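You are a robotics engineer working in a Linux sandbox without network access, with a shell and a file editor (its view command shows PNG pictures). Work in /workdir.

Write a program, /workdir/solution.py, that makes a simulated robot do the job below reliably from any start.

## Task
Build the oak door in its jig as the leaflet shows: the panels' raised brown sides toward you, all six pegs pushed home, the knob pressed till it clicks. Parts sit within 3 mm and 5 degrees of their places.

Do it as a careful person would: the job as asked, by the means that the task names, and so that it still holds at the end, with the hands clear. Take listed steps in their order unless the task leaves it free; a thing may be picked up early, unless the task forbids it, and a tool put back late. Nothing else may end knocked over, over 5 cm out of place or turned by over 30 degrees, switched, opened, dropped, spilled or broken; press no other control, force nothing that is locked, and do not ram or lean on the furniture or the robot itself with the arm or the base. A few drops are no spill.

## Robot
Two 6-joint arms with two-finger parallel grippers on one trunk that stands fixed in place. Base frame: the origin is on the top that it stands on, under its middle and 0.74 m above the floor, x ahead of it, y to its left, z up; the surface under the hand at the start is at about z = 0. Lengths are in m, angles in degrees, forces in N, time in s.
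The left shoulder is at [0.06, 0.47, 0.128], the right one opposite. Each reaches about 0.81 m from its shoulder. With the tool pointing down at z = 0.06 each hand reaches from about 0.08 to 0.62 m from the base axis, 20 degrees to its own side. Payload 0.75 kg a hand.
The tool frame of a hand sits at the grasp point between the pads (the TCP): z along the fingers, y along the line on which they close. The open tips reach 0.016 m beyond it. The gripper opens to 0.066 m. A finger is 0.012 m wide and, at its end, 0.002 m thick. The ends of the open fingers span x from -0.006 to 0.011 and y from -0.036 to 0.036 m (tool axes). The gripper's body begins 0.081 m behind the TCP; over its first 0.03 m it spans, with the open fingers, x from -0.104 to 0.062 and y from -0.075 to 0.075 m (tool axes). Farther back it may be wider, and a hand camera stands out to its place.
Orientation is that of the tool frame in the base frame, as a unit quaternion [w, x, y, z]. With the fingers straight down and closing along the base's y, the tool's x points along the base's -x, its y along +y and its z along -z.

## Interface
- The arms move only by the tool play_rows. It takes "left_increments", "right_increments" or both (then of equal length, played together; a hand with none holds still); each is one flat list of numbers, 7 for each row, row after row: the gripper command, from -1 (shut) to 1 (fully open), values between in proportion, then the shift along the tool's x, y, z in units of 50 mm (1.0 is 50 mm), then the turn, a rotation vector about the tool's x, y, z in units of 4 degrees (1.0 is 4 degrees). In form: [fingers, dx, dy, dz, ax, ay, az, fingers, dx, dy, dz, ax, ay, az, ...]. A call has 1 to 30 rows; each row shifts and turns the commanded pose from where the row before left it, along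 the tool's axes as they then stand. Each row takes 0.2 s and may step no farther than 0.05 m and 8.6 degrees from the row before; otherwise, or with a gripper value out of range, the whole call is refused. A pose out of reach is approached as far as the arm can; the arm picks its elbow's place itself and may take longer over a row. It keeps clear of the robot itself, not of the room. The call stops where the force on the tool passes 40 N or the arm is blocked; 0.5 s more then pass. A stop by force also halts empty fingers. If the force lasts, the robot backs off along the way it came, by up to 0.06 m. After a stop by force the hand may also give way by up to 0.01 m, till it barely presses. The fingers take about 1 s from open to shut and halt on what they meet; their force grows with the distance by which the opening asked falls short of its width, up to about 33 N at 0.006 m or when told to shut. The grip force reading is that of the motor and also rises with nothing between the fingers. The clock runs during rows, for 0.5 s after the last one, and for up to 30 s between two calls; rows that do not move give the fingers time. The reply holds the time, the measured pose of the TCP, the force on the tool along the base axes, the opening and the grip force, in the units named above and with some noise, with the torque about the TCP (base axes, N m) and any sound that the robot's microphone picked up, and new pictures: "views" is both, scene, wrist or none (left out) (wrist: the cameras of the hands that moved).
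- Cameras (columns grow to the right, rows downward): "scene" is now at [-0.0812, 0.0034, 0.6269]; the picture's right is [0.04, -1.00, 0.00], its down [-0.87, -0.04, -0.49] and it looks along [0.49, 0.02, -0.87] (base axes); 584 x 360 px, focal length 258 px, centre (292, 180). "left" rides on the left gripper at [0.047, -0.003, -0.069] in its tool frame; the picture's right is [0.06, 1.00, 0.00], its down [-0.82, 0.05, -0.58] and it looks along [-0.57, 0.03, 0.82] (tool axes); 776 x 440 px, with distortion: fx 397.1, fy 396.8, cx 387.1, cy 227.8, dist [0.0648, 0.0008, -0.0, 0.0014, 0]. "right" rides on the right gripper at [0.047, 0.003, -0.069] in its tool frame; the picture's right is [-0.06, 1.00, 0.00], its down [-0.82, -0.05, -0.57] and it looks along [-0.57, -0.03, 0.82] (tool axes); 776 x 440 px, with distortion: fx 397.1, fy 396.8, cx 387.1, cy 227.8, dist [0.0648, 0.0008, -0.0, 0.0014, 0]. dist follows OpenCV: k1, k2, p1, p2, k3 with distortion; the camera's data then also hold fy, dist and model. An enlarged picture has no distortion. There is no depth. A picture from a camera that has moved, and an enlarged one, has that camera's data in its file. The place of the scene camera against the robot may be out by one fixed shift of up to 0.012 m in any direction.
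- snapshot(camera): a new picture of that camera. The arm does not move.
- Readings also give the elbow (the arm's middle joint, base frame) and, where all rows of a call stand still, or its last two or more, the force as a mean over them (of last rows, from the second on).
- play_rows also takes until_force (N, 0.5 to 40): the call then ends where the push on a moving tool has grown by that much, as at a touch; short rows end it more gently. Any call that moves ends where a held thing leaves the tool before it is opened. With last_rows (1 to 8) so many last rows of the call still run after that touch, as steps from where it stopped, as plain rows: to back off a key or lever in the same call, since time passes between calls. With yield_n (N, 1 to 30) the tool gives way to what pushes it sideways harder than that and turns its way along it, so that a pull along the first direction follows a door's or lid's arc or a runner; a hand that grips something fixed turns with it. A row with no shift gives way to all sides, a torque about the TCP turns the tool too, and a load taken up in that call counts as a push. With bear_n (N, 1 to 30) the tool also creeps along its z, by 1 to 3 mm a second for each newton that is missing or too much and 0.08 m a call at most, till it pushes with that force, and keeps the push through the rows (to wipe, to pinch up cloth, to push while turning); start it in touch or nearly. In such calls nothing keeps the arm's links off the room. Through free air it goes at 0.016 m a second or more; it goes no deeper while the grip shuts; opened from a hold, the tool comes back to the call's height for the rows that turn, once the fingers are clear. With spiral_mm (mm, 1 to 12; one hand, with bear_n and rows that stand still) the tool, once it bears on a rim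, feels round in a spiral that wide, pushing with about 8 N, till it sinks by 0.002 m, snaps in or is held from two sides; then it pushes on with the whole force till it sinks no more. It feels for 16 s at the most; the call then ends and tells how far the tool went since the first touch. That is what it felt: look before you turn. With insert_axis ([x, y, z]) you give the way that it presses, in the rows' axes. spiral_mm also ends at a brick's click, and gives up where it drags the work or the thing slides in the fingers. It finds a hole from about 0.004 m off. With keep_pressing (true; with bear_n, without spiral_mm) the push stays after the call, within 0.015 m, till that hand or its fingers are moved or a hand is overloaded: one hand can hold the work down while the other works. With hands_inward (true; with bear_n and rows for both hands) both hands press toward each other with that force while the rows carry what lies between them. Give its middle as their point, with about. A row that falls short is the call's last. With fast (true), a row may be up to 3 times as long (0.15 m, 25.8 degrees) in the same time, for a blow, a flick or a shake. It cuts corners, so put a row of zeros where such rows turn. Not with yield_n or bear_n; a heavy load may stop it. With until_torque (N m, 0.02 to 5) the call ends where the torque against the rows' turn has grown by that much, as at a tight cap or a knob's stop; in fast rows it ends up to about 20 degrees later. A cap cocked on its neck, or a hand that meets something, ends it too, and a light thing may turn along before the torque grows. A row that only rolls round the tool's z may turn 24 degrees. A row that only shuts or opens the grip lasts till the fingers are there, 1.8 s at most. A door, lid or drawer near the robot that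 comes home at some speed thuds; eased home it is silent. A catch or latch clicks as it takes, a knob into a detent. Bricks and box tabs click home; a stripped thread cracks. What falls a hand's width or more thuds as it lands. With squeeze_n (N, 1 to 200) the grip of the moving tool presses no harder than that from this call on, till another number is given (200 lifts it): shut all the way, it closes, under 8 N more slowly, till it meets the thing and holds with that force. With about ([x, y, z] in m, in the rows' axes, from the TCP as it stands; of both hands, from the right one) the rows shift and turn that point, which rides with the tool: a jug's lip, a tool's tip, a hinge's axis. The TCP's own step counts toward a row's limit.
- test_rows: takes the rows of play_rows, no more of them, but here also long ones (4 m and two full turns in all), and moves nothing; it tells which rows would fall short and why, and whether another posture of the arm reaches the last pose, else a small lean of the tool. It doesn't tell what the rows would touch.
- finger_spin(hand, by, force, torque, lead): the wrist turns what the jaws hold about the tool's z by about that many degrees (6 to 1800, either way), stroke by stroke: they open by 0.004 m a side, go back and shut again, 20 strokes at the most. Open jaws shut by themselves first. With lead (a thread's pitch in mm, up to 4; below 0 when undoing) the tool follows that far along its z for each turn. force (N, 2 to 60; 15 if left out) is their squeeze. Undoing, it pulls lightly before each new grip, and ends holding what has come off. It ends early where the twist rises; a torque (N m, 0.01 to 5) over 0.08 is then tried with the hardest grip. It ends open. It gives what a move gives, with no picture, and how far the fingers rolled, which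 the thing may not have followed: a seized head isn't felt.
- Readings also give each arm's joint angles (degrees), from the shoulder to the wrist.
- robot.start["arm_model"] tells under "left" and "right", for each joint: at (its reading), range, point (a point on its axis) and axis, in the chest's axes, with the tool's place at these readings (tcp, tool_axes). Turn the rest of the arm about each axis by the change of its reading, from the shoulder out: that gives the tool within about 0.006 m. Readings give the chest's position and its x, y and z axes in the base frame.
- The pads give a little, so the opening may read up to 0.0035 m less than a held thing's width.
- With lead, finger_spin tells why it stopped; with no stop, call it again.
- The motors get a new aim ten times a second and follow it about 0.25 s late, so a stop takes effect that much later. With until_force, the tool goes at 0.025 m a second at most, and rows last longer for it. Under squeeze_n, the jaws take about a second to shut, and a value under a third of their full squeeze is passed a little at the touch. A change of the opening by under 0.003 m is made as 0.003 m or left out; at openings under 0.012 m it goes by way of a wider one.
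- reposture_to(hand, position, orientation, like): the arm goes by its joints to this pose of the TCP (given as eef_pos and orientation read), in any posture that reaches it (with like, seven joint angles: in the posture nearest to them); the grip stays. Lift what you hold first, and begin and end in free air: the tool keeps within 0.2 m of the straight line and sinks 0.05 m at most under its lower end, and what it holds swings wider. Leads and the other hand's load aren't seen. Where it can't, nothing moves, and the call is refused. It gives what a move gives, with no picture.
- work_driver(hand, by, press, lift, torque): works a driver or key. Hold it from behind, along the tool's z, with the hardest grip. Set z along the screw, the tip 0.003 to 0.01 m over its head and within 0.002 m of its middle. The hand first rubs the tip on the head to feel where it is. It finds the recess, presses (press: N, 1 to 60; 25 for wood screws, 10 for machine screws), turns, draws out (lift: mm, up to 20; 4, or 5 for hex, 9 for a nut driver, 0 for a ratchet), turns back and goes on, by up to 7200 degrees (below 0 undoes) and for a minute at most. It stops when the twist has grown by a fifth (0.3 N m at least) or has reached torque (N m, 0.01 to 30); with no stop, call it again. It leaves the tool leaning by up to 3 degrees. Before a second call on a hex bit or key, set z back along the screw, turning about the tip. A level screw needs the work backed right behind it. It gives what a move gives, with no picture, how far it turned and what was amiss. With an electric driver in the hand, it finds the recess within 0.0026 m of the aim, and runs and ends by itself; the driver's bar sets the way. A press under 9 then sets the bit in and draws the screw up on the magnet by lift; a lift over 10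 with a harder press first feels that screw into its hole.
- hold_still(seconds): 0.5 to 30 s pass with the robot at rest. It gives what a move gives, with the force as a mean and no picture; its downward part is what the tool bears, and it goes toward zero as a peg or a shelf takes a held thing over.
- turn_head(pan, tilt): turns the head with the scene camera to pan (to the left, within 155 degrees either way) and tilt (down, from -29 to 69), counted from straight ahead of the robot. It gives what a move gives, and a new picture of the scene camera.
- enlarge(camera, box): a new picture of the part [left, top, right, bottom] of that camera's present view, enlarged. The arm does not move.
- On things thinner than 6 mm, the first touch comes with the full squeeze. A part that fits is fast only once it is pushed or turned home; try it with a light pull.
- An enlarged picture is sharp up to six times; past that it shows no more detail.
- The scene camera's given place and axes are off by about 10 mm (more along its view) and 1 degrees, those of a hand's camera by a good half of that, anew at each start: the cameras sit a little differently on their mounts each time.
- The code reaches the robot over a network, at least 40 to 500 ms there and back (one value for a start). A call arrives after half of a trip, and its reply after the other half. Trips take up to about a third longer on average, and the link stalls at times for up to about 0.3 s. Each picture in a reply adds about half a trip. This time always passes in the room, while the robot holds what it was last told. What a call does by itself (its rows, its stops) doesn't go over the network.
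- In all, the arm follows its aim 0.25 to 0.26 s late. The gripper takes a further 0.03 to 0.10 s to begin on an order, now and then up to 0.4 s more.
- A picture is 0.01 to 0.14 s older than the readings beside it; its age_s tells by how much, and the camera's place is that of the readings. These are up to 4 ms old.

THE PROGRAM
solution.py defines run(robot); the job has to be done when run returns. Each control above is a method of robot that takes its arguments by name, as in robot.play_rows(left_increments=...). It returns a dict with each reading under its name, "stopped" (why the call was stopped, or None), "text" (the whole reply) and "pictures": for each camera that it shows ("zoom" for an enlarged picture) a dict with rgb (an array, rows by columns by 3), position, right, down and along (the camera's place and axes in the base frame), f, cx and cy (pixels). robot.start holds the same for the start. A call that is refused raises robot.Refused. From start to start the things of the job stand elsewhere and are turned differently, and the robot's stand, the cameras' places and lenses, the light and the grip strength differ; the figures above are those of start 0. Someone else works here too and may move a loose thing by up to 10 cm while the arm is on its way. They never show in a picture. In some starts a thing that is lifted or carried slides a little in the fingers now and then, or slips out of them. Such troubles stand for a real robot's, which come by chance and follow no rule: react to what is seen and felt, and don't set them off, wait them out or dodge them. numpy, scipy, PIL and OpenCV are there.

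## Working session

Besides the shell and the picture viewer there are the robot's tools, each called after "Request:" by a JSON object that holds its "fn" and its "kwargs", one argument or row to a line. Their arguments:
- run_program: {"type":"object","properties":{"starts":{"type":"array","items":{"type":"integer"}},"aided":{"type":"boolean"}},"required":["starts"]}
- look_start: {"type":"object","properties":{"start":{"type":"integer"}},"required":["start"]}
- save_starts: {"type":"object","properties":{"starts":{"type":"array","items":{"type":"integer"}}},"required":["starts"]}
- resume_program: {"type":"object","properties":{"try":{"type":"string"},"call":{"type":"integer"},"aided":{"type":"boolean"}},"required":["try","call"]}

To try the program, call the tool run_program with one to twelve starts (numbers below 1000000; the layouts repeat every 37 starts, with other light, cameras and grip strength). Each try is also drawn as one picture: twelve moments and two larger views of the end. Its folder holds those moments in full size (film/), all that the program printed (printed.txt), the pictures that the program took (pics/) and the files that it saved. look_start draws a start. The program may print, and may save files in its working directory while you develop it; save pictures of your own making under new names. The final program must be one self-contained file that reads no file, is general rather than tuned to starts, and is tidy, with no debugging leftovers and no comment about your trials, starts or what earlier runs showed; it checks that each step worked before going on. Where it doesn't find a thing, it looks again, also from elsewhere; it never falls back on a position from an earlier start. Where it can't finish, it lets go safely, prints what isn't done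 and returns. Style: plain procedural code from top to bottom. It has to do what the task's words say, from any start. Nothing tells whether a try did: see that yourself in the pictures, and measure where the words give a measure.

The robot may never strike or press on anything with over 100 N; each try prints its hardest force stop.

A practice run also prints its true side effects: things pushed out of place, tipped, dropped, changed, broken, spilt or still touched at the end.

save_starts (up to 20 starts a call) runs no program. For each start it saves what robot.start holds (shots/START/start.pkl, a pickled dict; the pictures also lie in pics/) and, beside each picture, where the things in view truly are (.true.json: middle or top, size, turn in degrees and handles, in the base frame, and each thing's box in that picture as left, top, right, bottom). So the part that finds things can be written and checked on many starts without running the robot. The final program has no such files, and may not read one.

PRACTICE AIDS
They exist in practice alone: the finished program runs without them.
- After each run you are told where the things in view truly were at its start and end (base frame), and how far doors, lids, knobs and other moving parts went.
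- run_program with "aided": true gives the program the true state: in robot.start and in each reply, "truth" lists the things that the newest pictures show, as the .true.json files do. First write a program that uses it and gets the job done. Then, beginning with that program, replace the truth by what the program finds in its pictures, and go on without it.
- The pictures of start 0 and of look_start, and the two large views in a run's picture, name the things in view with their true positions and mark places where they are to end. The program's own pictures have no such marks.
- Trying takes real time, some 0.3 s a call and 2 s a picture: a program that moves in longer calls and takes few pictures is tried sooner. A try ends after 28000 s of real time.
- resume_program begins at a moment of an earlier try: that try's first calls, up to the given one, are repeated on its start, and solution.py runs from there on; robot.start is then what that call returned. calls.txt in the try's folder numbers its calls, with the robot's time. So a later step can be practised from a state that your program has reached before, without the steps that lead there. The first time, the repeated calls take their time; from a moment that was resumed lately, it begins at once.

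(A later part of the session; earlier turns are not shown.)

```bash
cd /workdir; cat src/h_move.py src/i_see.py
```

```text
# ---------------------------------------------------------------- moving the arms
# A joint sags under weight and only starts once its command leads by its friction, so commands are given that lead.

SAG = np.array([0, 0.175, 0.08, 0.5, 0.3, 0]) * DEG
GIVE = np.array([0.3, 0.17, 0.14, 0.75, 0.42, 1.5]) * DEG
FRICTION = np.array([0.14, 0.8, 0.32, 0.15, 0.22, 0.19]) * DEG
LANDING = np.array([0.45, 0.55, 0.35]) * MM
PARK = {"left": np.array([10, -28, 105, 0, 95, 0]) * DEG, "right": np.array([-10, -28, 105, 0, 95, 0]) * DEG}


class Setback(Exception):
    """A step did not go as planned."""


def new_arm(hand, start):
    wrist = node(np.eye(4))
    tool = node(pose((0, 0, HAND_LENGTH)), wrist)
    q = read_joints(start, hand)
    given = inv(forward(IDEAL[hand], q)) @ camera_pose(start["pictures"][hand])
    fingers = {side: [thing(hand + " finger", s, np.eye(4), tool) for s in FINGERS[side]] for side in (-1, 1)}
    limbs = [thing(hand + " limb", LIMB, np.eye(4)) for _ in range(2)]
    return Record(hand=hand, build=build_of(hand), wrist=wrist, tool=tool, given_mount=given, camera=node(given, tool),
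                  fingers=fingers, limbs=limbs, parts=fingers[-1] + fingers[1] + limbs + [thing(hand + " palm", PALM, np.eye(4), tool)],
                  q=q, aim=read_pose(start, hand), lead={1: FRICTION.copy(), -1: -FRICTION}, grip=1.0, opening=OPEN,
                  force=np.zeros(3), load=None, hold=None, barred=[], sightings=[], mount_sightings=[], known=False,
                  errors=np.zeros(18), doubt=None,
                  pedestal=thing("pedestal", PEDESTAL, pose(SHOULDER[hand] * (1, 1, 0), rot_y(-90 * DEG))))


def new_cell(robot):
    arms = {hand: new_arm(hand, robot.start) for hand in HANDS}
    cell = Record(robot=robot, arms=arms, fixtures=[], parts=[], rails=[], ghosts=[], leaflet=None, clicks=0, cleared=False,
                  random=np.random.default_rng(5), frame=[thing("post", POST, np.eye(4))] + [arm.pedestal for arm in arms.values()])
    take_readings(cell, robot.start)
    return cell


def pose_arm(arm):
    """Set the arm's nodes to its readings."""
    T, points, axes = chain(arm.build, arm.q)
    arm.wrist.local = T @ inv(arm.tool.local)
    for side, parts in arm.fingers.items():
        for part in parts:
            part.local = pose((0, side * arm.opening / 2, 0))
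    for limb, a, b in zip(arm.limbs, points[1:3], points[2:4]):
        limb.local = frame(a, axes[1], b - a)


def take_readings(cell, reply):
    cell.clicks += any(line.startswith("heard") and ("click" in line or "snap" in line) for line in reply["text"].splitlines())
    for hand, arm in cell.arms.items():
        arm.q, arm.opening = read_joints(reply, hand), reply[hand + "_opening"]
        arm.force = np.array(reply[hand + "_ft_force"])
        pose_arm(arm)


def scene_of(cell):
    return cell.fixtures + cell.parts + cell.frame + ([cell.leaflet] if cell.leaflet else [])


def robot_of(cell):
    return [part for arm in cell.arms.values() for part in arm.parts]


def other_arm(cell, arm):
    return cell.arms[OTHER[arm.hand]]


def sag(arm, q):
    return -SAG * weight_torques(arm.build, q, arm.load.mass if arm.load else 0.0)


def resting_command(arm, q):
    return q + sag(arm, q) + (arm.lead[1] + arm.lead[-1]) / 2


def command_afresh(cell, arm):
    """Tell the arm to stay where it is, so that its commanded pose is known again."""
    q = resting_command(arm, arm.q)
    T = forward(IDEAL[arm.hand], q)
    x, y, z, w = Rotation.from_matrix(T[:3, :3]).as_quat().tolist()
    try:
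        take_readings(cell, cell.robot.reposture_to(hand=arm.hand, position=T[:3, 3].tolist(), orientation=[w, x, y, z],
                                                    like=np.insert(q * MIRROR[arm.hand] / DEG, 2, 0).tolist()))
        arm.aim = T
    except cell.robot.Refused:
        arm.aim = forward(IDEAL[arm.hand], arm.q)


def play(cell, arm, commands):
    """Play joint commands as rows. Raises a Setback where the robot stops them."""
    aims = [arm.aim]
    for q in commands:
        T, before = forward(IDEAL[arm.hand], q), aims[-1]
        step = gap(before, T)
        count = 1 + int(max(norm(step[:3]) / 0.048, norm(step[3:]) / (8.4 * DEG)))
        aims += [nudged(before, step * (k + 1) / count) for k in range(count)]
    for first in range(0, len(aims) - 1, 30):
        batch = aims[first:first + 31]
        rows = []
        for a, b in zip(batch, batch[1:]):
            step = inv(a) @ b
            rows += [arm.grip] + (step[:3, 3] / 0.05).tolist() + (rotvec(step) / (4 * DEG)).tolist()
        reply = cell.robot.play_rows(**{arm.hand + "_increments": rows}, views="none")
        arm.aim = batch[-1]
        take_readings(cell, reply)
        if reply["stopped"]:
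            command_afresh(cell, arm)
            raise Setback("the %s arm was stopped: %s" % (arm.hand, reply["stopped"]))


def paced(way, pace):
    """The way cut into rows of at most pace, eased in and out."""
    lengths = [max(travel(a, b), 0.3 * (norm((b - a)[3:]) + 0.7 * norm((b - a)[:3]))) for a, b in zip(way, way[1:])]
    marks = np.r_[0, np.cumsum(lengths)]
    count = int(marks[-1] / pace + 2)
    speeds = np.minimum(1, np.minimum(np.arange(count) + 1, count - np.arange(count)) / 2.5)
    at = np.cumsum(speeds) / speeds.sum() * marks[-1]
    return np.column_stack([np.interp(at, marks, joint) for joint in np.array(way).T])


def follow(cell, arm, way, pace=0.04, free=True, boost=0.0):
    """Go along the joint sets from where the arm is, with boost more on the commands. Gives how far the joints fell short."""
    begin = arm.q
    rows = paced([begin] + list(way), pace)
    reached, heading, commands = begin.copy(), np.zeros(6), []
    for q in rows:
        moves = np.abs(q - reached) > 0.025 * DEG
        heading = np.where(moves, np.sign(q - reached), heading)
        reached = np.where(moves, q, reached)
        lead = np.where(heading > 0, arm.lead[1], np.where(heading < 0, arm.lead[-1], (arm.lead[1] + arm.lead[-1]) / 2))
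        commands.append(q + sag(arm, q) + lead + np.clip(boost, -0.7 * DEG, 0.7 * DEG))
    play(cell, arm, commands + [commands[-1], resting_command(arm, rows[-1])])
    short = rows[-1] - arm.q
    if free and travel(rows[-1], arm.q) > 0.03:
        log("held back", rows[-1] / DEG, short / DEG)
        arm.barred.append(rows[-1])
        command_afresh(cell, arm)
        raise Setback("the %s arm was held back" % arm.hand)
    if free and arm.q[2] > STRETCHED:
        learn_leads(arm, heading, short, np.abs(arm.q - begin) < 0.02 * DEG)
    return short


def learn_leads(arm, heading, short, stuck):
    """Mend the joints' leads by the outcome of a move through free air."""
    lesson = np.clip(np.where(stuck, short + 0.25 * FRICTION * heading, 0.6 * short), -0.6 * DEG, 0.6 * DEG)
    for side in (-1, 1):
        arm.lead[side] += lesson * np.where(heading == side, 1, np.where(heading == 0, 0, 0.3))
    middle = np.clip((arm.lead[1] + arm.lead[-1]) / 2, -1.2 * DEG, 1.2 * DEG)
    half = np.clip((arm.lead[1] - arm.lead[-1]) / 2, 0.3 * FRICTION, 2.2 * FRICTION)
    arm.lead = {1: middle + half, -1: middle - half}


def relax(cell, arm):
    """Stop pushing on whatever the hand touches."""
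    play(cell, arm, [resting_command(arm, arm.q)])


def line_to(arm, goal, begin=None):
    """The joint sets along the straight way of the tool to the goal, or None."""
    begin = place(arm.tool) if begin is None else begin
    step = gap(begin, goal)
    count = 1 + int(max(norm(step[:3]) / 0.008, norm(step[3:]) / (3 * DEG)))
    way = [posture(arm.build, nudged(begin, step * k / count), -2 * DEG) for k in range(count + 1)]
    if any(q is None for q in way) or np.abs(np.diff(way, axis=0)).max() > 14 * DEG:
        return None
    return way[1:]


def slide(cell, arm, goal, pace=0.012, free=True, via=None, boost=0.0):
    legs = [line_to(arm, goal)] if via is None else [line_to(arm, via), line_to(arm, goal, via)]
    if None in legs:
        raise Setback("the %s arm can't move straight there" % arm.hand)
    return follow(cell, arm, sum(legs, []), pace, free, boost)


def miss_of(arm, goal, point):
    """The shift at the point (given at the goal), and the turn, that the tool lacks to be at the goal."""
    T = place(arm.tool)
    return np.r_[point - apply(T @ inv(goal), point), gap(T, goal)[3:]]


def step_toward(arm, goal, point, weights):
    """The joint set for a small step to the goal. Large joints that would add more error than they mend stay at rest."""
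    miss = miss_of(arm, goal, point)
    rates, best = weights @ joint_rates(arm.build, arm.q, point - miss[:3]), None
    for resting in ((), (0,), (1,), (1, 2), (0, 1), (0, 1, 2)):
        used = rates * [j not in resting for j in range(6)]
        step = np.linalg.solve(used.T @ used + 1e-5 * np.eye(6), used.T @ weights @ miss)
        cost = norm(used @ step - weights @ miss) ** 2 + sum(LANDING[j] ** 2 for j in range(3) if j not in resting)
        if best is None or cost < best[0]:
            best = cost, step
    return arm.q + best[1]


def miss_weights(lever, axis=None):
    """Weighs a turn as the shift that it makes at that distance, and a shift along the axis lightly."""
    weights = np.diag([1.0, 1.0, 1.0, lever, lever, lever])
    if axis is not None:
        weights[:3, :3] -= 0.7 * np.outer(axis, axis)
    return weights


def home_in(cell, arm, goal, point, weights, near, tries):
    """Bring the tool to the goal in small steps, till the point (given at the goal) is that near its place."""
    for _ in range(tries):
        if norm(weights @ miss_of(arm, goal, point)) < near:
            return
        follow(cell, arm, [step_toward(arm, goal, point, weights)], 0.012)


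def feed(cell, arm, goal, point, axis, most):
    """Step the tool along the axis to the goal, at which the point is given. Held up, it pushes with up to most, or till a click."""
    force, clicks = 0, cell.clicks
    for _ in range(40):
        left = miss_of(arm, goal, point)[:3] @ axis
        if left < 1 * MM or force > most or cell.clicks > clicks:
            break
        back = -axis * max(0, left - (1 if force else 4) * MM)
        q = step_toward(arm, shifted(goal, back), point + back, miss_weights(0.04, axis))
        if force:
            play(cell, arm, [resting_command(arm, q) + GIVE * (force * axis @ joint_rates(arm.build, q, point + back)[:3])] * 2)
        else:
            follow(cell, arm, [q], 0.006, False)
        log(" feed", force, mm(miss_of(arm, goal, point)), "F", arm.force)
        if left - miss_of(arm, goal, point)[:3] @ axis < min(left / 2, (2 if force else 1.2) * MM):
            force += 3 if force < 12 else 4
    relax(cell, arm)


def feel_round(cell, arm, goal, point, axis):
    """Push lightly toward the goal and lead the point round in a widening spiral, mostly by the wrist, till it sinks."""
    left = miss_of(arm, goal, point)[:3] @ axis
    q = step_toward(arm, shifted(goal, -axis * left), point - axis * left, miss_weights(0.04, axis))
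    rates, use = joint_rates(arm.build, q, point - axis * left)[:3], np.array([0.12, 0, 0.08, 1, 1, 0])
    across = miss_weights(0, axis)[:3, :3] @ rates * use
    turns = use[:, None] * across.T @ np.linalg.inv(across @ across.T + 0.015 ** 2 * np.eye(3))
    middle = resting_command(arm, q) + GIVE * (3 * axis @ rates)
    for first in range(0, 42, 14):
        steps = np.array([turns @ rot(axis * k * 51 * DEG) @ unit(np.cross(axis, EZ)) * (1 + k / 15) * MM for k in range(first, first + 15)])
        play(cell, arm, middle + steps[1:] + FRICTION * np.sign(np.diff(steps, axis=0)) * (np.ptp(steps, axis=0) > 0.12 * DEG))
        log(" feel", first, mm(miss_of(arm, goal, point)))
        if left - miss_of(arm, goal, point)[:3] @ axis > 3.5 * MM:
            return


def set_fingers(cell, arm, opening):
    arm.grip = float(np.clip(2 * opening / OPEN - 1, -1, 1))
    for _ in range(3):
        before = arm.opening
        take_readings(cell, cell.robot.play_rows(**{arm.hand + "_increments": [arm.grip, 0, 0, 0, 0, 0, 0] * 2}, views="none"))
        if abs(arm.opening - before) < 0.3 * MM or abs(arm.opening - opening) < 1 * MM:
            return


def space_for(cell, arm, without=(), opening=None):
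    things = [t for t in scene_of(cell) + other_arm(cell, arm).parts if t is not arm.load and all(t is not u for u in without)]
    load = apply(inv(place(arm.tool)) @ place(arm.load), arm.load.skin) if arm.load else None
    return space_of(arm, things, arm.opening if opening is None else opening, load)


def travel_to(cell, arm, goal):
    """Go to the joint set by a way that keeps clear of all that is known."""
    space = space_for(cell, arm)
    for margin in (0.03, 0.018) if arm.known else (0.06, 0.04):
        way = clear_way(space, arm.q, goal, margin)
        if way:
            return follow(cell, arm, way[1:], 0.03 if arm.load else 0.042)
    log("no way", arm.q / DEG, goal / DEG, clearance(space, arm.q) / MM, clearance(space, goal) / MM)
    raise Setback("the %s arm found no clear way" % arm.hand)


def park(cell, arm):
    if travel(arm.q, PARK[arm.hand]) > 0.03:
        travel_to(cell, arm, PARK[arm.hand])


# ---------------------------------------------------------------- pictures, and what they tell of the arms
# An arm's errors are 18 numbers: of its base's pose, of its joints' zeros and of its camera's pose on the hand.

ERROR_SPREAD = np.r_[slack((11, 11, 3), (0.6, 0.6, 1.2)), np.array([1, 0.7, 0.4, 3, 2.5, 3.5]) * DEG, slack((5, 5, 11), 0.5)]


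def wrist_view(cell, arm, towards=None, zoom=1.0):
    """An undistorted picture from the hand, enlarged round a point if one is given."""
    size = np.array(cell.robot.start["pictures"][arm.hand]["rgb"].shape[1::-1])
    picture = enlarged(cell, arm.hand, place(arm.camera), size, towards, zoom)
    q = posture(IDEAL[arm.hand], camera_pose(picture) @ inv(arm.given_mount), -1.0)
    if q is not None and travel(q, arm.q) < 0.01:
        arm.q = q
        pose_arm(arm)
    return view_of(picture, arm.camera, robot_of(cell) + cell.frame)


def head_view(cell, towards=None, zoom=1.0):
    size = np.array(cell.robot.start["pictures"]["scene"]["rgb"].shape[1::-1])
    return view_of(enlarged(cell, "scene", place(cell.head), size, towards, zoom), cell.head, robot_of(cell) + cell.frame)


def enlarged(cell, camera, T, size, towards, zoom):
    half, middle = size / zoom / 2, size / 2
    if towards is not None:
        p = apply(inv(T), towards)
        middle = np.clip(middle + cell.robot.start["pictures"][camera]["f"] * p[:2] / max(p[2], 0.01), half, size - half)
    corners = np.rint(np.r_[middle - half, middle + half]).astype(int).tolist()
    return cell.robot.enlarge(camera=camera, box=corners)["pictures"]["zoom"]


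def frozen(view):
    """The view as it will stay when the robot moves on."""
    return Record(**{**vars(view), "camera": node(place(view.camera)),
                     "blockers": [thing(t.name, t.shape, place(t)) for t in view.blockers]})


def set_errors(arm, errors):
    arm.errors = errors
    arm.build = Record(base=nudged(IDEAL[arm.hand].base, errors[:6]), offset=errors[6:12])
    arm.camera.local = arm.given_mount @ pose(errors[12:15], rot(errors[15:]))
    arm.pedestal.local[:2, 3] = arm.build.base[:2, 3]
    pose_arm(arm)


def camera_rates(arm, q):
    """The camera's pose at these readings, and how it shifts and turns with each of the arm's errors."""
    C = forward(arm.build, q) @ arm.camera.local
    rates = np.zeros((6, 18))
    rates[:, :6] = lever_map(C[:3, 3] - arm.build.base[:3, 3])
    rates[:, 6:12] = joint_rates(arm.build, q, C[:3, 3])
    rates[:3, 12:15] = rates[3:, 15:] = C[:3, :3]
    return C, rates


def lever_map(lever):
    """Takes a shift and turn at one point to those at a point that lies this far from it."""
    M = np.eye(6)
    M[:3, 3:] = np.cross(np.eye(3), lever).T
    return M


def own_to_outer(T):
    return np.kron(np.eye(2), T[:3, :3])


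def learn_errors(arm):
    """Least squares over all sightings; the newest counts most, so the model is best where the arm now is."""
    for _ in range(4):
        information = np.diag(1 / ERROR_SPREAD ** 2)
        pull = -information @ arm.errors
        terms = []
        for mount, covariance in arm.mount_sightings:
            step = inv(arm.camera.local) @ mount
            terms.append((np.eye(18)[12:], np.r_[step[:3, 3], rotvec(step)], covariance + np.diag(slack(0.3, 0.12) ** 2)))
        for s in arm.sightings:
            C, rates = camera_rates(arm, s.q)
            newest = s is arm.sightings[-1] and arm.known
            terms.append((rates, gap(C, s.camera), s.covariance + np.diag(slack(0.35, 0.09) ** 2) * (0.15 if newest else 1)))
        for rates, miss, covariance in terms:
            weight = np.linalg.inv(covariance)
            if arm.known:
                weight = weight / (1 + miss @ weight @ miss / 40)
            information = information + rates.T @ weight @ rates
            pull = pull + rates.T @ weight @ miss
        arm.doubt = np.linalg.inv(information)
        set_errors(arm, arm.errors + arm.doubt @ pull)


def anchors_of(cell):
    return cell.fixtures + [part for part in cell.parts if part.steady]


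def sight_fingers(cell, arm, view):
    """Find the camera's pose on the hand from where the fingers show."""
    fingers = [arm.fingers[side][0] for side in (-1, 1)]
    hand_only = Record(**{**vars(view), "blockers": []})
    before, best = arm.camera.local, None
    for depth in (0,) if arm.mount_sightings else (0, 0.012, -0.008, 0.022):
        arm.camera.local = before @ pose((0, 0, depth))
        fit([hand_only], fingers, fingers, [(arm.camera, slack((4, 4, 6), 0.5))], (16, 6) if arm.mount_sightings else (60, 20), 3)
        result = fit([hand_only], fingers, fingers, [(arm.camera, slack((4, 4, 6), 0.4))], (6, 4), 3)
        if best is None or result.overall > best[0].overall:
            best = result, arm.camera.local
    arm.camera.local = before
    if best[0].overall > 0.45:
        arm.mount_sightings.append((best[1], best[0].covariance))
        learn_errors(arm)
    return best[0]


def sight_fixtures(cell, arm, view):
    """Find the hand from the fixtures that the view shows, and learn the arm's errors from that."""
    anchors, things, W = anchors_of(cell), scene_of(cell), arm.wrist.local
    if arm.doubt is None:
        learn_errors(arm)
    C, rates = camera_rates(arm, arm.q)
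    to_wrist = own_to_outer(W).T @ lever_map(W[:3, 3] - C[:3, 3])
    covariance = to_wrist @ rates @ arm.doubt @ rates.T @ to_wrist.T
    spread = 1.3 * np.sqrt(np.diag(covariance)) + slack(1.0, 0.3)
    reach = int(np.clip(view.f * (norm(spread[3:5]) * 1.6 + norm(spread[:2]) * 4), 8, 70))
    random, best = np.random.default_rng(2), None
    for attempt in range(6 if reach > 30 else 1):
        start = random.multivariate_normal(np.zeros(6), covariance) * (attempt > 0)
        arm.wrist.local = W @ pose(start[:3], rot(start[3:]))
        if reach > 12:
            fit([view], anchors, things, [(arm.wrist, spread)], (reach, 20) if reach > 30 else (reach,), 9)
        result = fit([view], anchors, things, [(arm.wrist, spread + slack(1.0, 0.2))], (8, 4), 6)
        if best is None or result.overall > best[0].overall:
            best = result, arm.wrist.local
        if result.overall > 0.68:
            break
    result, found = best
    arm.wrist.local = W
    if result.overall < 0.55 or result.total < 120:
        return None
    C = found @ arm.tool.local @ arm.camera.local
    to_camera = lever_map(C[:3, 3] - found[:3, 3]) @ own_to_outer(found)
    arm.sightings = arm.sightings[:12] + arm.sightings[12:][-24:]
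    arm.sightings.append(Record(q=arm.q, camera=C, covariance=to_camera @ result.covariance @ to_camera.T))
    learn_errors(arm)
    return result


def look(cell, arm):
    view = wrist_view(cell, arm)
    sight_fixtures(cell, arm, view)
    return view


def head_look(cell, towards, zoom):
    """An enlarged head picture, set right on the fixtures and seated parts that it shows."""
    view = head_view(cell, towards, zoom)
    view.camera = node(place(cell.head))
    if fit([view], anchors_of(cell), scene_of(cell), [(view.camera, slack(0.5, 0.06))], (5, 4), 7).overall < 0.4:
        view.camera = node(place(cell.head))
    return view


def look_postures(arm, space, targets, ranges, steepest, count, room, seed=0):
    """Random joint sets at which the camera looks at one of the targets from the clear."""
    random, found = np.random.default_rng(seed), []
    for _ in range(count * 60):
        target = targets[random.integers(len(targets))]
        along = unit(random.normal(size=3) * 0.6 - EZ)
        if along[2] > -math.cos(steepest):
            continue
        C = frame(target - along * random.uniform(*ranges), random.normal(size=3), along) @ pose(rotation=rot(EX * -8 * DEG))
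        q = posture(arm.build, C @ inv(arm.camera.local), 7 * DEG)
        if q is not None and clearance(space, q) > room:
            found.append(q)
            if len(found) == count:
                break
    return found


def calibrate(cell, arm):
    """Look at the fixtures from those postures that tell most about the arm's errors. Gives the views."""
    targets = [apply(place(f), s.middle) for f in cell.fixtures if f.name != "stile rack" for s in f.shape.solids]
    space = space_for(cell, arm)
    choices = [q for q in look_postures(arm, space, targets, (0.22, 0.3), 48 * DEG, 160, 0.07) if forward(arm.build, q)[2, 3] > 0.16]
    noise, views = np.diag(1 / slack(1, 0.25) ** 2), []
    learn_errors(arm)

    def worth(q):
        rates = camera_rates(arm, q)[1]
        return np.linalg.slogdet(np.eye(6) + noise @ rates @ arm.doubt @ rates.T)[1] - 1.5 * travel(arm.q, q)

    for _ in range(min(12, len(choices))):
        travel_to(cell, arm, choices.pop(int(np.argmax([worth(q) for q in choices]))))
        view = wrist_view(cell, arm)
        if len(arm.mount_sightings) < 3:
            sight_fingers(cell, arm, view)
        sight_fixtures(cell, arm, view)
        views.append((arm.q, view, frozen(view)))
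        if len(arm.sightings) >= 6 and arm.mount_sightings:
            arm.known = True
            learn_errors(arm)
            for q, _, still in views:
                still.camera.local = forward(arm.build, q) @ arm.camera.local
            return [still for _, _, still in views]
    raise Setback("the %s hand's camera can't make out the fixtures" % arm.hand)
```

```bash
cd /workdir; cat src/d_kit.py; cat dev/pegplan.py; cat dev/synth.py; cat dev/off.py
```

```text
# ---------------------------------------------------------------- the kit
# Fixtures are given in the jig's axes: origin on the table under its middle, x away from the robot, y along it.
# A part's axes are those that it has in the finished door, with the origin at its middle.

RAIL_PITCH = 157.5 * MM
BAYS = (-RAIL_PITCH / 2, RAIL_PITCH / 2)


def jig_block(xs, ys):
    top = corners_of((xs[0] + 3, xs[1] - 3), (ys[0] + 3, ys[1] - 3), [44])
    return solid(corners_of(xs, ys, (12, 39.5)) + top, PINE)


def jig_shape():
    solids = [box((-50, 50), (-210, 210), (0, 12), BOARD)]
    for side in (-1, 1):
        solids += [jig_block(about(22 * s, 12), about(79 * side, 30)) for s in (-1, 1)]
        solids.append(jig_block((-20, 20), about(192.5 * side, 12)))
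    return shape(solids)


def peg_rack_shape():
    solids = [box((0, 109), (-87.5, 87.5), (0, 6), PINE)]
    solids += [box((x, x + 19), (-87.5, 87.5), (6, 44), PINE) for x in (0, 90)]
    return shape(solids)


def stile_rack_shape():
    solids = [box((-12, 12), (-103, 103), (0, 6), PINE)]
    for y in (-115, 115):
        solids.append(box((-55, 55), about(y, 12), (0, 8), PINE))
        solids += [box(xs, about(y, 12), (8, 18), PINE) for xs in ((-55, -40), (-20, 20), (40, 55))]
    return shape(solids)


def stand_shape():
    solids = [box(xs, (-105, 105), (0, 34), PINE) for xs in ((-105, -89.2), (-80.8, -65))]
    solids += [box((-89.2, -80.8), ys, (0, 34), PINE) for ys in ((-105, -89.5), (-60.5, -14.5), (14.5, 60.5), (89.5, 105))]
    solids += [box(xs, (-30, 30), (0, 6), PINE) for xs in ((-65, -16), (16, 59))]
    for x in (0, 75):
        solids.append(box(about(x, 16), (-80, 80), (0, 9), PINE))
        for side in (-1, 1):
            solids.append(box(about(x, 16), (65.3 * side, 80 * side), (9, 50), PINE))
            solids.append(box(about(x + 10 * side, 6), (-57.5, 57.5), (9, 18), PINE))
            solids += [box(about(x + 10 * s, 6), (57.5 * side, 65.3 * side), (9, 50), PINE) for s in (-1, 1)]
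    return shape(solids)


def stile_shape(up, knob_at=None):
    """up is 1 where the groove opens upward and -1 where it opens downward."""
    solids = [box(xs, (-180, 180), (-22.5, 22.5), OAK) for xs in ((-9.5, -3.8), (3.8, 9.5))]
    solids.append(box((-3.8, 3.8), (-180, 180), (-22.5 * up, -7.5 * up), OAK))
    for side in (-1, 1):
        solids.append(box((-3.8, 3.8), (171.4 * side, 180 * side), (-7.5 * up, 22.5 * up), OAK))
        solids.append(box((-3.8, 3.8), (13.9 * side, 143.6 * side), (-7.5 * up, 13.5 * up), OAK))
    holes = [(y, 5.5 * up, 4.2) for y in (-157.5, 0, 157.5)] + ([] if knob_at is None else [(knob_at, 2.5, 4.2)])
    return shape(solids, [hole + (x,) for hole in holes for x in (-9.5, 9.5)])


def rail_shape(grooves):
    """grooves: the sides (-1, 1) along y that have one."""
    solids = [box(xs, (-22.5, 22.5), (-62.5, 62.5), OAK) for xs in ((-9.5, -3.8), (3.8, 9.5))]
    solids.append(box((-3.8, 3.8), [side * (13.5 if side in grooves else 22.5) for side in (-1, 1)], (-62.5, 62.5), OAK))
    for end in (-1, 1):
        solids.append(solid(corners_of((-3.5, 3.5), (-13.5, 13.5), (62.5 * end, 86.5 * end))
                            + corners_of((-1.9, 1.9), (-11.2, 11.2), [90.5 * end]), OAK))
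    return shape(solids, [(0, z, 4.4, x) for z in (-79.5, 79.5) for x in (-3.5, 3.5)])


def panel_shape():
    return shape([solid(corners_of((-3.2, 3.2), (-64, 64), (-67.5, 67.5)) + corners_of((-2, 2), (-62.7, 62.7), (-70.5, 70.5)), BURL),
                  solid(corners_of([-3.2], (-54.5, 54.5), (-61, 61)) + corners_of([-7.5], (-38.5, 38.5), (-45, 45)), BURL),
                  box((-9, -7.5), (-38.3, 38.3), (-44.8, 44.8), BURL), box((3.2, 5.1), (-54, 54), (-60.4, 60.4), OAK)])


def peg_shape():
    """The origin is where the head meets the shank."""
    return shape([turned_solid([(-18, 5.8), (-16.7, 7.1), (-15.5, 7.5), (0, 7.5)], WALNUT),
                  turned_solid([(0, 3.9), (20, 3.9), (24, 2)], WALNUT, 16)])


def knob_shape():
    head = [(-26, 3), (-25.4, 7.5), (-24.2, 10.8), (-22.6, 12.5), (-20.8, 13.1), (-14.8, 13.1), (-8.8, 7.3)]
    return shape([turned_solid(head, BRASS), turned_solid([(-8.8, 7.3), (-6, 7.3)], BRASS),
                  turned_solid([(-6, 7.3), (-1, 9), (0, 9)], BRASS), turned_solid([(0, 3.9), (11, 3.9)], BRASS)])


def leaflet_shape():
    """A tent of card, in slices so that boxes round them fit it closely."""
    def level(z):
        return corners_of(about(47 * z / 265, 96.5 - 95 * z / 265), (-210, 210), [z])
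    heights = 0, 15, 32, 50, 68, 86, 104, 124, 150, 180, 220, 266
    return shape([solid(level(low) + level(high), PAPER) for low, high in zip(heights, heights[1:])])


FIXTURES = {"jig": (jig_shape(), (0, 0, 0)), "peg rack": (peg_rack_shape(), (-0.075, 0.335, 0)),
            "stile rack": (stile_rack_shape(), (0.13, 0.19, 0)), "stand": (stand_shape(), (0.01, -0.33, 0))}
PEG_HOMES = [(x, 0.2675 + 0.045 * i) for i in range(4) for x in (0.015, -0.075) if i < 2 or x < 0]
PLAIN_STILE, KNOB_STILE = stile_shape(1), stile_shape(-1, -80)
RAILS = {grooves: rail_shape(grooves) for grooves in ((), (-1,), (1,), (-1, 1))}
PANEL, PEG, KNOB, LEAFLET = panel_shape(), peg_shape(), knob_shape(), leaflet_shape()

from synth import *
from multiprocessing import Pool
lib.log=lambda *a:None
def job(a):
    run,dx,dy=a
    cell=setup(run,dx,dy);out=[]
    for k in range(7):
        part=next_part(cell);t=time.time()
        plan=best_plan(cell,part,seats_for(cell,part))
        tag=''
        for _ in range(2):
            if plan is None:
                shift=way_out(cell,part)
                found=[t for arm in cell.arms.values() for t in takings(cell,arm,part,place(part),0.38*shift,range(len(part.grips))).values()]
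                tag+='D%d(%.0f)'%(len(found),norm(shift)/MM)
                if found and norm(shift*(1,1,0))>0.024:
                    put(part,shifted(place(part),0.38*shift));plan=best_plan(cell,part,seats_for(cell,part))
        if plan is None: out.append(tag+'NONE');part.done=True;put(part,NOWHERE);continue
        if plan.put.seat.name=='table':
            put(part,plan.put.pose);plan=best_plan(cell,part,seats_for(cell,part));tag+='T'
        P=plan.put.pose;T=P@plan.grip.pose;D=inv(door_axes(cell))@P
        out.append('%s%s%s%+d:%.0f%s(%.1f)'%(tag,plan.arm.hand[0],'lo' if D[2,3]<0.1 else 'up',round(D[1,3]/0.157),math.degrees(math.asin(T[0,2])),'' if T[0,0]>0 else 'b',plan.merit-plan.put.seat.worth))
        put(part,P);part.done=True
    return a,out
if __name__=='__main__':
    with Pool(2) as p:
        for a,o in p.imap(job,[(r,dx,dy) for dx,dy in [(0,0.05),(0,0)] for r in (14,24,16,4,23,28,5,9,0)]): print(a,*o,flush=True)
from off import *
lib.log=lambda *a:None
SHIFT={s:k for k,l in {(0.0,-0.1):[25,27,30],(0.0,0.0):[0,3,6,7,11,17,18,35],(0.0,0.05):[13,22],(0.05,-0.15):[5,14,23,31],(0.05,-0.05):[4,20,29,36],(0.05,0.0):[1,24],(0.05,0.05):[2,10,12,28,32],(0.05,0.1):[15],(0.05,0.15):[8,9,16,19,21,26,33,34]}.items() for s in l}
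def setup(run,dx,dy,cp='runs/023_start14/cp_knobstile*'):
    cell=load_cp(cp);other=load_cp('runs/023_start%d/cp_start*'%run)
    K=shifted(other.kit.local,np.array([dx-SHIFT[run][0],dy-SHIFT[run][1],0]));M=K@inv(cell.kit.local)
    cell.kit.local=K
    for t in cell.parts+[cell.leaflet]:
        if t.parent is None: t.local=M@t.local
    for h,arm in cell.arms.items(): arm.build=other.arms[h].build;arm.q=PARK[h];pose_arm(arm)
    cell.pegs.sort(key=lambda p:(round(((inv(K)@place(p))[1,3]-0.2675)/0.045),-place(p)[0,3]))
    return cell
from lib import *
import lib,glob,sys
exec(open('/workdir/dev/util.py').read());exec(open('/workdir/dev/draw.py').read())
from sheet import sheet
def u8(v): return np.clip(v.image,0,255).astype(np.uint8)
def load_cp(path): return pickle.loads(zlib.decompress(open(glob.glob(path)[-1],'rb').read()))[0]
```

```bash
cd /workdir; grep -E "PLAN|SETBACK" runs/027_start22/log.txt | cut -c1-170 | head -50; echo; grep -E "PLAN|SETBACK" runs/027_start13/log.txt | cut -c1-170 | head -60; ls runs/027_start22 | grep cp_; ls runs/027_start13 | grep cp_
```

```text
43/122 PLAN rail 3 right table False -2.7 grip 0 [0 0 77] tool z [-0.09 0.24 -0.97]
66/199 PLAN rail 3 left table False 2.98 grip 0 [0 0 0] tool z [0.5 0.06 -0.87]
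91/265 PLAN rail 3 left table False 2.99 grip 0 [0 0 0] tool z [-0.19 -0.18 -0.97]
111/314 PLAN rail 3 left table False 2.99 grip 0 [0 0 0] tool z [0.47 0.17 -0.87]
134/372 PLAN rail 3 left table False 2.99 grip 0 [0 0 0] tool z [0.25 0.43 -0.87]
158/434 PLAN rail 3 left table False 2.99 grip 0 [0 0 0] tool z [-0.03 0.5 -0.87]
179/487 PLAN rail 3 left table False 2.99 grip 0 [0 0 0] tool z [0.16 -0.48 -0.87]
201/546 PLAN rail 3 right table False 2.98 grip 0 [0 0 0] tool z [0 -0 -1]
224/598 PLAN rail 3 right table False 2.99 grip 0 [0 0 0] tool z [-0 0 -1]
248/657 PLAN plain stile left jig False 3.17 grip 0 [0 0 5] tool z [0 -0.34 -0.94]
294/730 PLAN rail 1 right table False 2.83 grip 1 [0 0 0] tool z [-0 0 -1]
317/784 PLAN rail 1 right mortise False 3.83 grip 1 [0 0 -15] tool z [0.87 0.01 -0.5]
362/866 PLAN rail 2 right mortise False 3.88 grip 1 [0 0 -15] tool z [0.97 0.01 -0.26]
402/939 PLAN rail 3 left mortise False 4.24 grip 0 [0 0 -15] tool z [0.01 -0.87 -0.5]
447/1019 PLAN panel 1 right bay True 0.69 grip 0 [-1.9 -27 35] tool z [-0.01 0.98 -0.17]
520/1148 PLAN panel 2 right bay False 3.16 grip 0 [-1.9 0 35] tool z [-0 0.53 -0.85]
572/1235 PLAN knob stile left top False 3.16 grip 0 [0 0 5] tool z [0 -0.5 -0.87]
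615/1300 PLAN peg 1 left hole False 3.88 grip 1 [-10 0 0] tool z [0.55 -0.42 -0.73]
673/1424 PLAN peg 2 left hole False 3.89 grip 1 [-10 0 0] tool z [0.76 -0.65 -0]
746/1570 PLAN peg 3 left hole False 2.97 grip 1 [-10 0 0] tool z [0.29 -0.25 -0.92]
792/1660 PLAN peg 4 left hole False 3.0 grip 1 [-10 0 0] tool z [0.54 0 -0.84]
862/1796 PLAN peg 5 left table False -4.88 grip 1 [-16 0 0] tool z [-0.04 0.22 -0.97]
882/1856 PLAN peg 5 left hole False 2.14 grip 1 [-10 0 0] tool z [0.66 0 -0.75]
947/1986 PLAN peg 6 left table False -7.4 grip 1 [-16 0 0] tool z [-0.07 0.21 -0.97]
961/2028 SETBACK the peg 6 can't be made out in the hand
973/2030 PLAN peg 6 left table False 1.44 grip 1 [-16 0 0] tool z [-0.17 -0.09 -0.98]
976/2062 SETBACK the peg 6 can't be made out in the hand
988/2063 PLAN peg 6 left table False 1.42 grip 1 [-16 0 0] tool z [-0.09 0.17 -0.98]
990/2090 SETBACK the peg 6 can't be made out in the hand
1047/2330 SETBACK the peg 5 is nowhere to be seen
1101/2549 SETBACK the peg 5 is nowhere to be seen
1140/2721 PLAN peg 6 left table False 1.66 grip 1 [-16 0 0] tool z [0.15 -0.12 -0.98]
1143/2748 SETBACK the peg 6 can't be made out in the hand
1154/2749 PLAN peg 6 left table False 1.75 grip 1 [-16 0 0] tool z [-0.18 -0.07 -0.98]
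1157/2781 SETBACK the peg 6 can't be made out in the hand

55/177 PLAN plain stile left jig False 3.17 grip 0 [0 0 5] tool z [0 -0.34 -0.94]
99/266 PLAN rail 1 right mortise False 3.19 grip 1 [0 0 -15] tool z [0.97 0.01 -0.26]
141/352 PLAN rail 2 right mortise False 3.83 grip 1 [0 0 0] tool z [1 0.01 -0]
183/436 PLAN rail 3 right table False 2.83 grip 1 [0 0 0] tool z [0 -0 -1]
205/493 PLAN rail 3 left mortise False 3.95 grip 1 [0 0 0] tool z [1 0.01 -0]
242/561 PLAN panel 1 right bay True 0.69 grip 0 [-1.9 0 35] tool z [-0.01 0.83 -0.56]
348/731 PLAN panel 2 right bay False 3.17 grip 0 [-1.9 0 35] tool z [-0 0.53 -0.85]
433/860 PLAN knob stile left top False 3.16 grip 0 [0 0 5] tool z [0 -0.5 -0.87]
475/926 PLAN peg 1 left hole False 3.88 grip 1 [-10 0 0] tool z [0.55 -0.42 -0.73]
536/1057 PLAN peg 2 left hole False 3.89 grip 1 [-10 0 0] tool z [0.76 -0.65 -0]
609/1202 PLAN peg 3 left hole False 3.02 grip 1 [-10 0 0] tool z [0.29 -0.25 -0.92]
650/1286 PLAN peg 4 left hole False 2.88 grip 1 [-10 0 0] tool z [0.66 0 -0.75]
714/1416 PLAN peg 5 left table False -4.54 grip 1 [-16 0 0] tool z [-0.1 -0.2 -0.97]
736/1482 PLAN peg 5 left hole False 2.21 grip 1 [-10 0 0] tool z [0.66 0 -0.75]
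748/1509 SETBACK the fingers don't find the peg 5 where it was
766/1546 PLAN peg 5 left hole False 2.12 grip 1 [-10 0 0] tool z [0.54 0.22 -0.81]
980/1860 SETBACK the peg 5 won't go into its hole
998/1891 PLAN peg 5 left hole False 3.1 grip 1 [-10 0 0] tool z [0.6 0 -0.8]
1205/2183 SETBACK the peg 5 won't go into its hole
1223/2212 PLAN peg 5 left hole False 3.1 grip 1 [-10 0 0] tool z [0.56 -0.01 -0.83]
1426/2495 SETBACK the peg 5 won't go into its hole
1444/2526 PLAN peg 5 left hole False 2.6 grip 1 [-10 0 0] tool z [0.49 -0.01 -0.87]
1475/2581 SETBACK the left arm was held back
1518/2673 PLAN peg 6 left table False -4.45 grip 1 [-16 0 0] tool z [0.16 -0.16 -0.97]
1524/2692 SETBACK the left arm was stopped: stopped in row 5 (left hand): the force on the tool passed its limit at 45 N (the readings are from after the stop); the comma
1544/2729 PLAN peg 6 left table False -4.8 grip 1 [-16 0 0] tool z [-0.1 -0.2 -0.97]
1564/2786 PLAN peg 6 left hole False 2.16 grip 1 [-10 0 0] tool z [0.66 0 -0.75]
1605/2862 PLAN knob left hole False 1.82 grip 1 [-17.8 0 0] tool z [0.16 -0.25 -0.95]
cp_knobstile_614.bin
cp_panel1_519.bin
cp_panel2_571.bin
cp_peg1_671.bin
cp_peg2_744.bin
cp_peg3_790.bin
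cp_peg4_860.bin
cp_peg5_945.bin
cp_plainstile_293.bin
cp_rail1_360.bin
cp_rail2_400.bin
cp_rail3_446.bin
cp_setback_1047.bin
cp_setback_1101.bin
cp_setback_1143.bin
cp_setback_961.bin
cp_setback_976.bin
cp_setback_990.bin
cp_start_43.bin
cp_knob_1650.bin
cp_knobstile_474.bin
cp_panel1_347.bin
cp_panel2_432.bin
cp_peg1_534.bin
cp_peg2_607.bin
cp_peg3_648.bin
cp_peg4_711.bin
cp_peg5_1516.bin
cp_peg6_1603.bin
cp_plainstile_98.bin
cp_rail1_139.bin
cp_rail2_181.bin
cp_rail3_240.bin
cp_setback_1205.bin
cp_setback_1426.bin
cp_setback_1475.bin
cp_setback_1524.bin
cp_setback_748.bin
cp_setback_980.bin
cp_start_54.bin
```

```bash
cd /workdir; awk -F/ '$1>=945 && $1<=963' runs/027_start22/log.txt | cut -c1-190; echo; awk -F/ '$1>=860 && $1<=882' runs/027_start22/log.txt | cut -c1-190; ls runs/027_start22 | grep -E "snap09[456]"
```

```text
945/1974   fit peg 5 0.89 0.88 70 [4.1 0.1 0.2 0 0.1 -0.5] sd [0.3 0.3 0.4 0 1.6 1.3]
945/1974  seated peg 5 True [0.1 0.1 -0.3 0 -3 -0.5]
947/1986 PLAN peg 6 left table False -7.4 grip 1 [-16 0 0] tool z [-0.07 0.21 -0.97]
949/2006   fit peg 6 0.93 0.83 56 [0.1 0.1 -0.1 -0 0.3 -0] sd [0.2 0.3 0.8 0 1.6 1.4]
952/2010   fit peg 6 0.95 0.93 60 [-0.1 -0.1 -0.1 0 -0.2 0.1] sd [0.1 0.2 0.3 0 0.9 0.8]
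954/2012   fit peg 6 0.71 0.69 62 [0.1 0.2 -0 -0 -0 0.3] sd [0.2 0.2 0.3 0 1 0.8]
954/2012   at grip [0.7 0.3 0.2 0.1 -0.4 0.6]
956/2015   shut 13.7
958/2018   fit peg 6 0.8 0.53 92 [-0.9 -0.7 1 -0.1 2.1 0.3] sd [0.3 0.1 0.9 0 1.5 0.5]
961/2028   fit peg 6 0.13 0.09 90 [1.6 -0.2 0.7 0 0.8 -0.1] sd [0.5 0.3 1.6 0 3.1 1.3]
961/2028   fit peg 6 0.21 0.13 102 [-2.8 -0.6 13.7 0.1 -12.1 -0] sd [0.2 0.4 2 0 1.9 1.3]
961/2028   fit peg 6 0.25 0.17 102 [-0.3 -0.3 0.6 -0.2 -0.1 0.5] sd [0.2 0.3 1.4 0 1.7 1.2]
961/2028 SETBACK the peg 6 can't be made out in the hand
963/2030   fit peg 1 1.0 1.0 40 [-1.2 0.3 -0.2 0 -0.2 -0.6] sd [0.5 0.4 0.8 0 1.9 1.6]
963/2030  seated peg 1 True [-1.2 0.3 -0.5 0 -1.7 -0.6]

860/1783   fit peg 4 0.59 0.6 34 [3.6 -0.1 1.4 -0 1.9 0.4] sd [2 0.5 0.5 0 1.8 1.7]
860/1783   fit peg 4 0.65 0.51 34 [0.9 -0.3 0.6 0 0.1 -0.4] sd [2 0.3 0.3 0 1.8 1.6]
860/1783   fit peg 4 0.82 0.74 34 [3.1 -0.2 0.1 -0 1.8 0.4] sd [1.9 0.4 0.4 0 1.5 1.5]
860/1783   fit peg 4 0.5 0.34 36 [2 -0.4 1.5 -0.1 0.2 0.4] sd [2.1 0.3 0.4 0 1.9 1.7]
860/1783   fit peg 4 1.0 1.0 24 [0.8 -0.2 -0.1 -0 -0.1 0.3] sd [1.9 0.4 0.5 0 1.7 1.6]
860/1783  seated peg 4 True [0.8 -0.2 -0.4 -0 -1.6 0.3]
862/1796 PLAN peg 5 left table False -4.88 grip 1 [-16 0 0] tool z [-0.04 0.22 -0.97]
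864/1817   fit peg 5 0.94 0.85 54 [0.1 0.5 -0.2 0 -0.5 -0.1] sd [0.2 0.3 0.8 0 1.5 1.4]
867/1821   fit peg 5 0.97 0.95 60 [-0.1 -0.1 -0.1 0 -0.3 0.1] sd [0.2 0.2 0.3 0 0.9 0.8]
869/1824   fit peg 5 0.81 0.77 62 [0.1 0.1 -0.1 -0 -0 0.2] sd [0.2 0.2 0.3 0 0.9 0.8]
869/1824   at grip [1.3 0.4 0.6 -0.1 -0.5 0.4]
871/1826   shut 13.4
873/1830   fit peg 5 0.76 0.62 76 [-2.4 -0.3 1.8 0 3.6 0.2] sd [0.3 0.1 0.9 0 1.9 0.6]
876/1842   fit peg 5 0.93 0.84 72 [-1.2 0.2 3.8 0 5.9 -0] sd [0.4 0.1 0.8 0 1.2 0.5]
881/1851   fit peg 5 0.96 0.8 81 [0.5 -0.4 -0.2 -1.1 -0.2 0.1] sd [0.3 0.1 0.7 0 1.5 0.4]
882/1856 PLAN peg 5 left hole False 2.14 grip 1 [-10 0 0] tool z [0.66 0 -0.75]
snap0944.jpg
snap0945.jpg
snap0954.jpg
snap0958.jpg
snap0961.jpg
snap0963.jpg
snap0964.jpg
snap0965.jpg
snap0966.jpg
snap0967.jpg
```

```bash
cd /workdir; cat src/f_body.py; cat dev/snaps.py; cat dev/exp1.py
```

```text
# ---------------------------------------------------------------- the robot's own shape, and clearance

OPEN = 0.066
FINGER_TIP, FINGER_ROOT = ((-1.6, 8.4), (-0.1, 1.5), 16.5), ((-22.8, 20), (5.8, 27.9), -42)


def finger_shapes(side):
    """The outer and the inner part of the finger on that side (-1, 1) of the tool's y."""
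    (tip_x, tip_y, tip_z), (root_x, root_y, root_z) = FINGER_TIP, FINGER_ROOT
    root = corners_of(root_x, np.multiply(root_y, side), [root_z])
    return (shape([solid(corners_of(tip_x, np.multiply(tip_y, side), [tip_z]) + root, BLACK)]),
            shape([solid(root + corners_of((-29, 25), (7 * side, 31 * side), [-60]), BLACK)]))


FINGERS = {side: finger_shapes(side) for side in (-1, 1)}
PALM = shape([box((-29, 25), (-64, 64), (-81, -72), BLACK), box((-31, 33), (-74, 74), (-116, -81), BLACK),
              box((-31, 33), (-24, 24), (-205, -116), BLACK), box((-104, -31), (-24, 24), (-140, -90), BLACK),
              box((36, 62), (-12, 12), (-92, -74), BLACK)])
LIMB = shape([box((-34, 34), (-34, 34), (-25, 325), BLACK)])
PEDESTAL = shape([turned_solid([(0, 104), (14, 104)], BLACK, 8), turned_solid([(14, 74), (85, 74), (165, 45)], BLACK, 8)])
POST = shape([box((-42, 42), (-42, 42), (0, 14), BLACK), box((-16, 16), (-16, 16), (14, 480), BLACK)])


def finger_balls():
    """Balls (x, y, z, radius in mm) that cover the finger on the side of +y."""
    (tip_x, tip_y, tip_z), (root_x, root_y, root_z) = FINGER_TIP, FINGER_ROOT
    balls = []
    for z in (15, 11, 7, 2, -4, -11, -19, -28, -38):
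        t = (tip_z - z) / (tip_z - root_z)
        xs, ys = (np.array(a) + t * (np.array(b) - a) for a, b in ((tip_x, root_x), (tip_y, root_y)))
        r = (ys[1] - ys[0]) / 2
        balls += [(x, ys.mean(), z, r) for x in np.linspace(xs[0] + 0.7 * r, xs[1] - 0.7 * r, 4)]
    return np.array(balls + [(x, 18, z, 13) for x in (-18, -2, 14) for z in (-52, -70)]) * MM


FINGER_BALLS = finger_balls()
PALM_BALLS = np.array([(x, y, -99, 21) for x in (-16, 18) for y in np.linspace(-60, 60, 6)]
                      + [(0, 0, z, 38) for z in (-130, -165, -200)]
                      + [(-45, 0, -118, 22), (-78, -8, -114, 28), (-78, 8, -114, 28), (50, 0, -72, 14), (38, 0, -82, 12)]) * MM


def boxes_of(things):
    """Every solid of the things as a box: turns, middles and half sizes."""
    turns, middles, halves = [np.eye(3)], [np.array([0, 0, -1.0])], [np.array([9, 9, 1.0])]
    for t in things:
        T = place(t)
        for s in t.shape.solids:
            turns.append(T[:3, :3])
            middles.append(apply(T, s.middle))
            halves.append(np.ptp(s.corners, axis=0) / 2)
    return Record(turns=np.array(turns), middles=np.array(middles), halves=np.array(halves))


def box_gaps(boxes, points, within=0.15):
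    """Each point's distance from the nearest box (the table is one); distances above within are not exact."""
    low, high = points.min(0) - within, points.max(0) + within
    extent = np.einsum("bij,bj->bi", np.abs(boxes.turns), boxes.halves)
    near = np.all((boxes.middles + extent > low) & (boxes.middles - extent < high), axis=1)
    if not near.any():
        return np.full(len(points), within)
    outside = np.abs((points[None] - boxes.middles[near, None]) @ boxes.turns[near]) - boxes.halves[near, None]
    deepest = np.maximum(np.maximum(outside[..., 0], outside[..., 1]), outside[..., 2])
    outside = np.maximum(outside, 0)
    return (np.sqrt(np.einsum("bpi,bpi->bp", outside, outside)) + np.minimum(deepest, 0)).min(0)


def hand_balls(opening):
    finger = FINGER_BALLS + (0, opening / 2, 0, 0)
    return np.vstack([finger, finger * (1, -1, 1, 1), PALM_BALLS])


def limb_balls(points):
    """Balls along the forearm and the outer part of the upper arm, from the points of chain()."""
    shoulder, elbow, wrist = points[1], points[2], points[3]
    along = np.array([0.0, 0.14, 0.28, 0.42, 0.56, 0.7, 0.85])[:, None]
    return np.vstack([np.column_stack([elbow + along * (wrist - elbow), [0.055, 0.05, 0.048, 0.046, 0.044, 0.04, 0.038]]),
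                      np.column_stack([shoulder + along[4:] * (elbow - shoulder), [0.045] * 3])])


def surface_points(its_shape, spacing=0.008):
    """Points along a shape's edges."""
    points = its_shape.points[(its_shape.spacing >= spacing * 0.7) & ~its_shape.is_hole]
    points = np.vstack([points] + [s.corners for s in its_shape.solids])
    return points[np.unique(np.round(points / (0.7 * spacing)), axis=0, return_index=True)[1]]

import sys,glob,cv2,numpy as np
d=sys.argv[1];fs=sorted(glob.glob(f'/workdir/runs/{d}/snap*.jpg'));ns=np.array([int(f[-8:-4]) for f in fs])
ims=[cv2.imread(fs[np.abs(ns-int(a)).argmin()]) for a in sys.argv[2:]]
c=2 if len(ims)<=4 else 3;w=776 if c==2 else 520
ims=[cv2.resize(i,(w,w*440//776),interpolation=cv2.INTER_AREA) for i in ims];ims+=[ims[0]*0]*(-len(ims)%c)
cv2.imwrite('/workdir/v/a.png',np.vstack([np.hstack(ims[i:i+c]) for i in range(0,len(ims),c)]))
_seat_part=seat_part
def seat_part(cell,part,seats):
    _seat_part(cell,part,seats);checkpoint(cell,part.name.replace(' ',''))
_survey=survey
def survey(cell):
    if 'STATE' not in globals(): _survey(cell);checkpoint(cell,'start')
_new_cell=new_cell
def new_cell(robot): return restore(robot,STATE) if 'STATE' in globals() else _new_cell(robot)
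_recover=recover
def recover(cell):
    checkpoint(cell,'setback');_recover(cell)
_run=run
def run(robot):
    r=Counted(robot)
    try: _run(r);log('END')
    except Exception: log('CRASH',traceback.format_exc()[-900:])
    pickle.dump(MOVES,open('moves.pkl','wb'));pickle.dump(r.snapshot(camera='scene').get('truth'),open('truth.pkl','wb'))
_find_loose=find_loose
def find_loose(cell,part,views,near=None,guesses=()):
    before=DEV.calls;n=len(views);ok=_find_loose(cell,part,views,near,guesses)
    if DEV.calls>before+8 or not ok or 'DUMPALL' in globals():
        dump('find_%s_%d'%(part.name.replace(' ',''),DEV.calls),cell=cell,views=views,n=n,part=part.name,near=near,guesses=guesses)
    return ok
```

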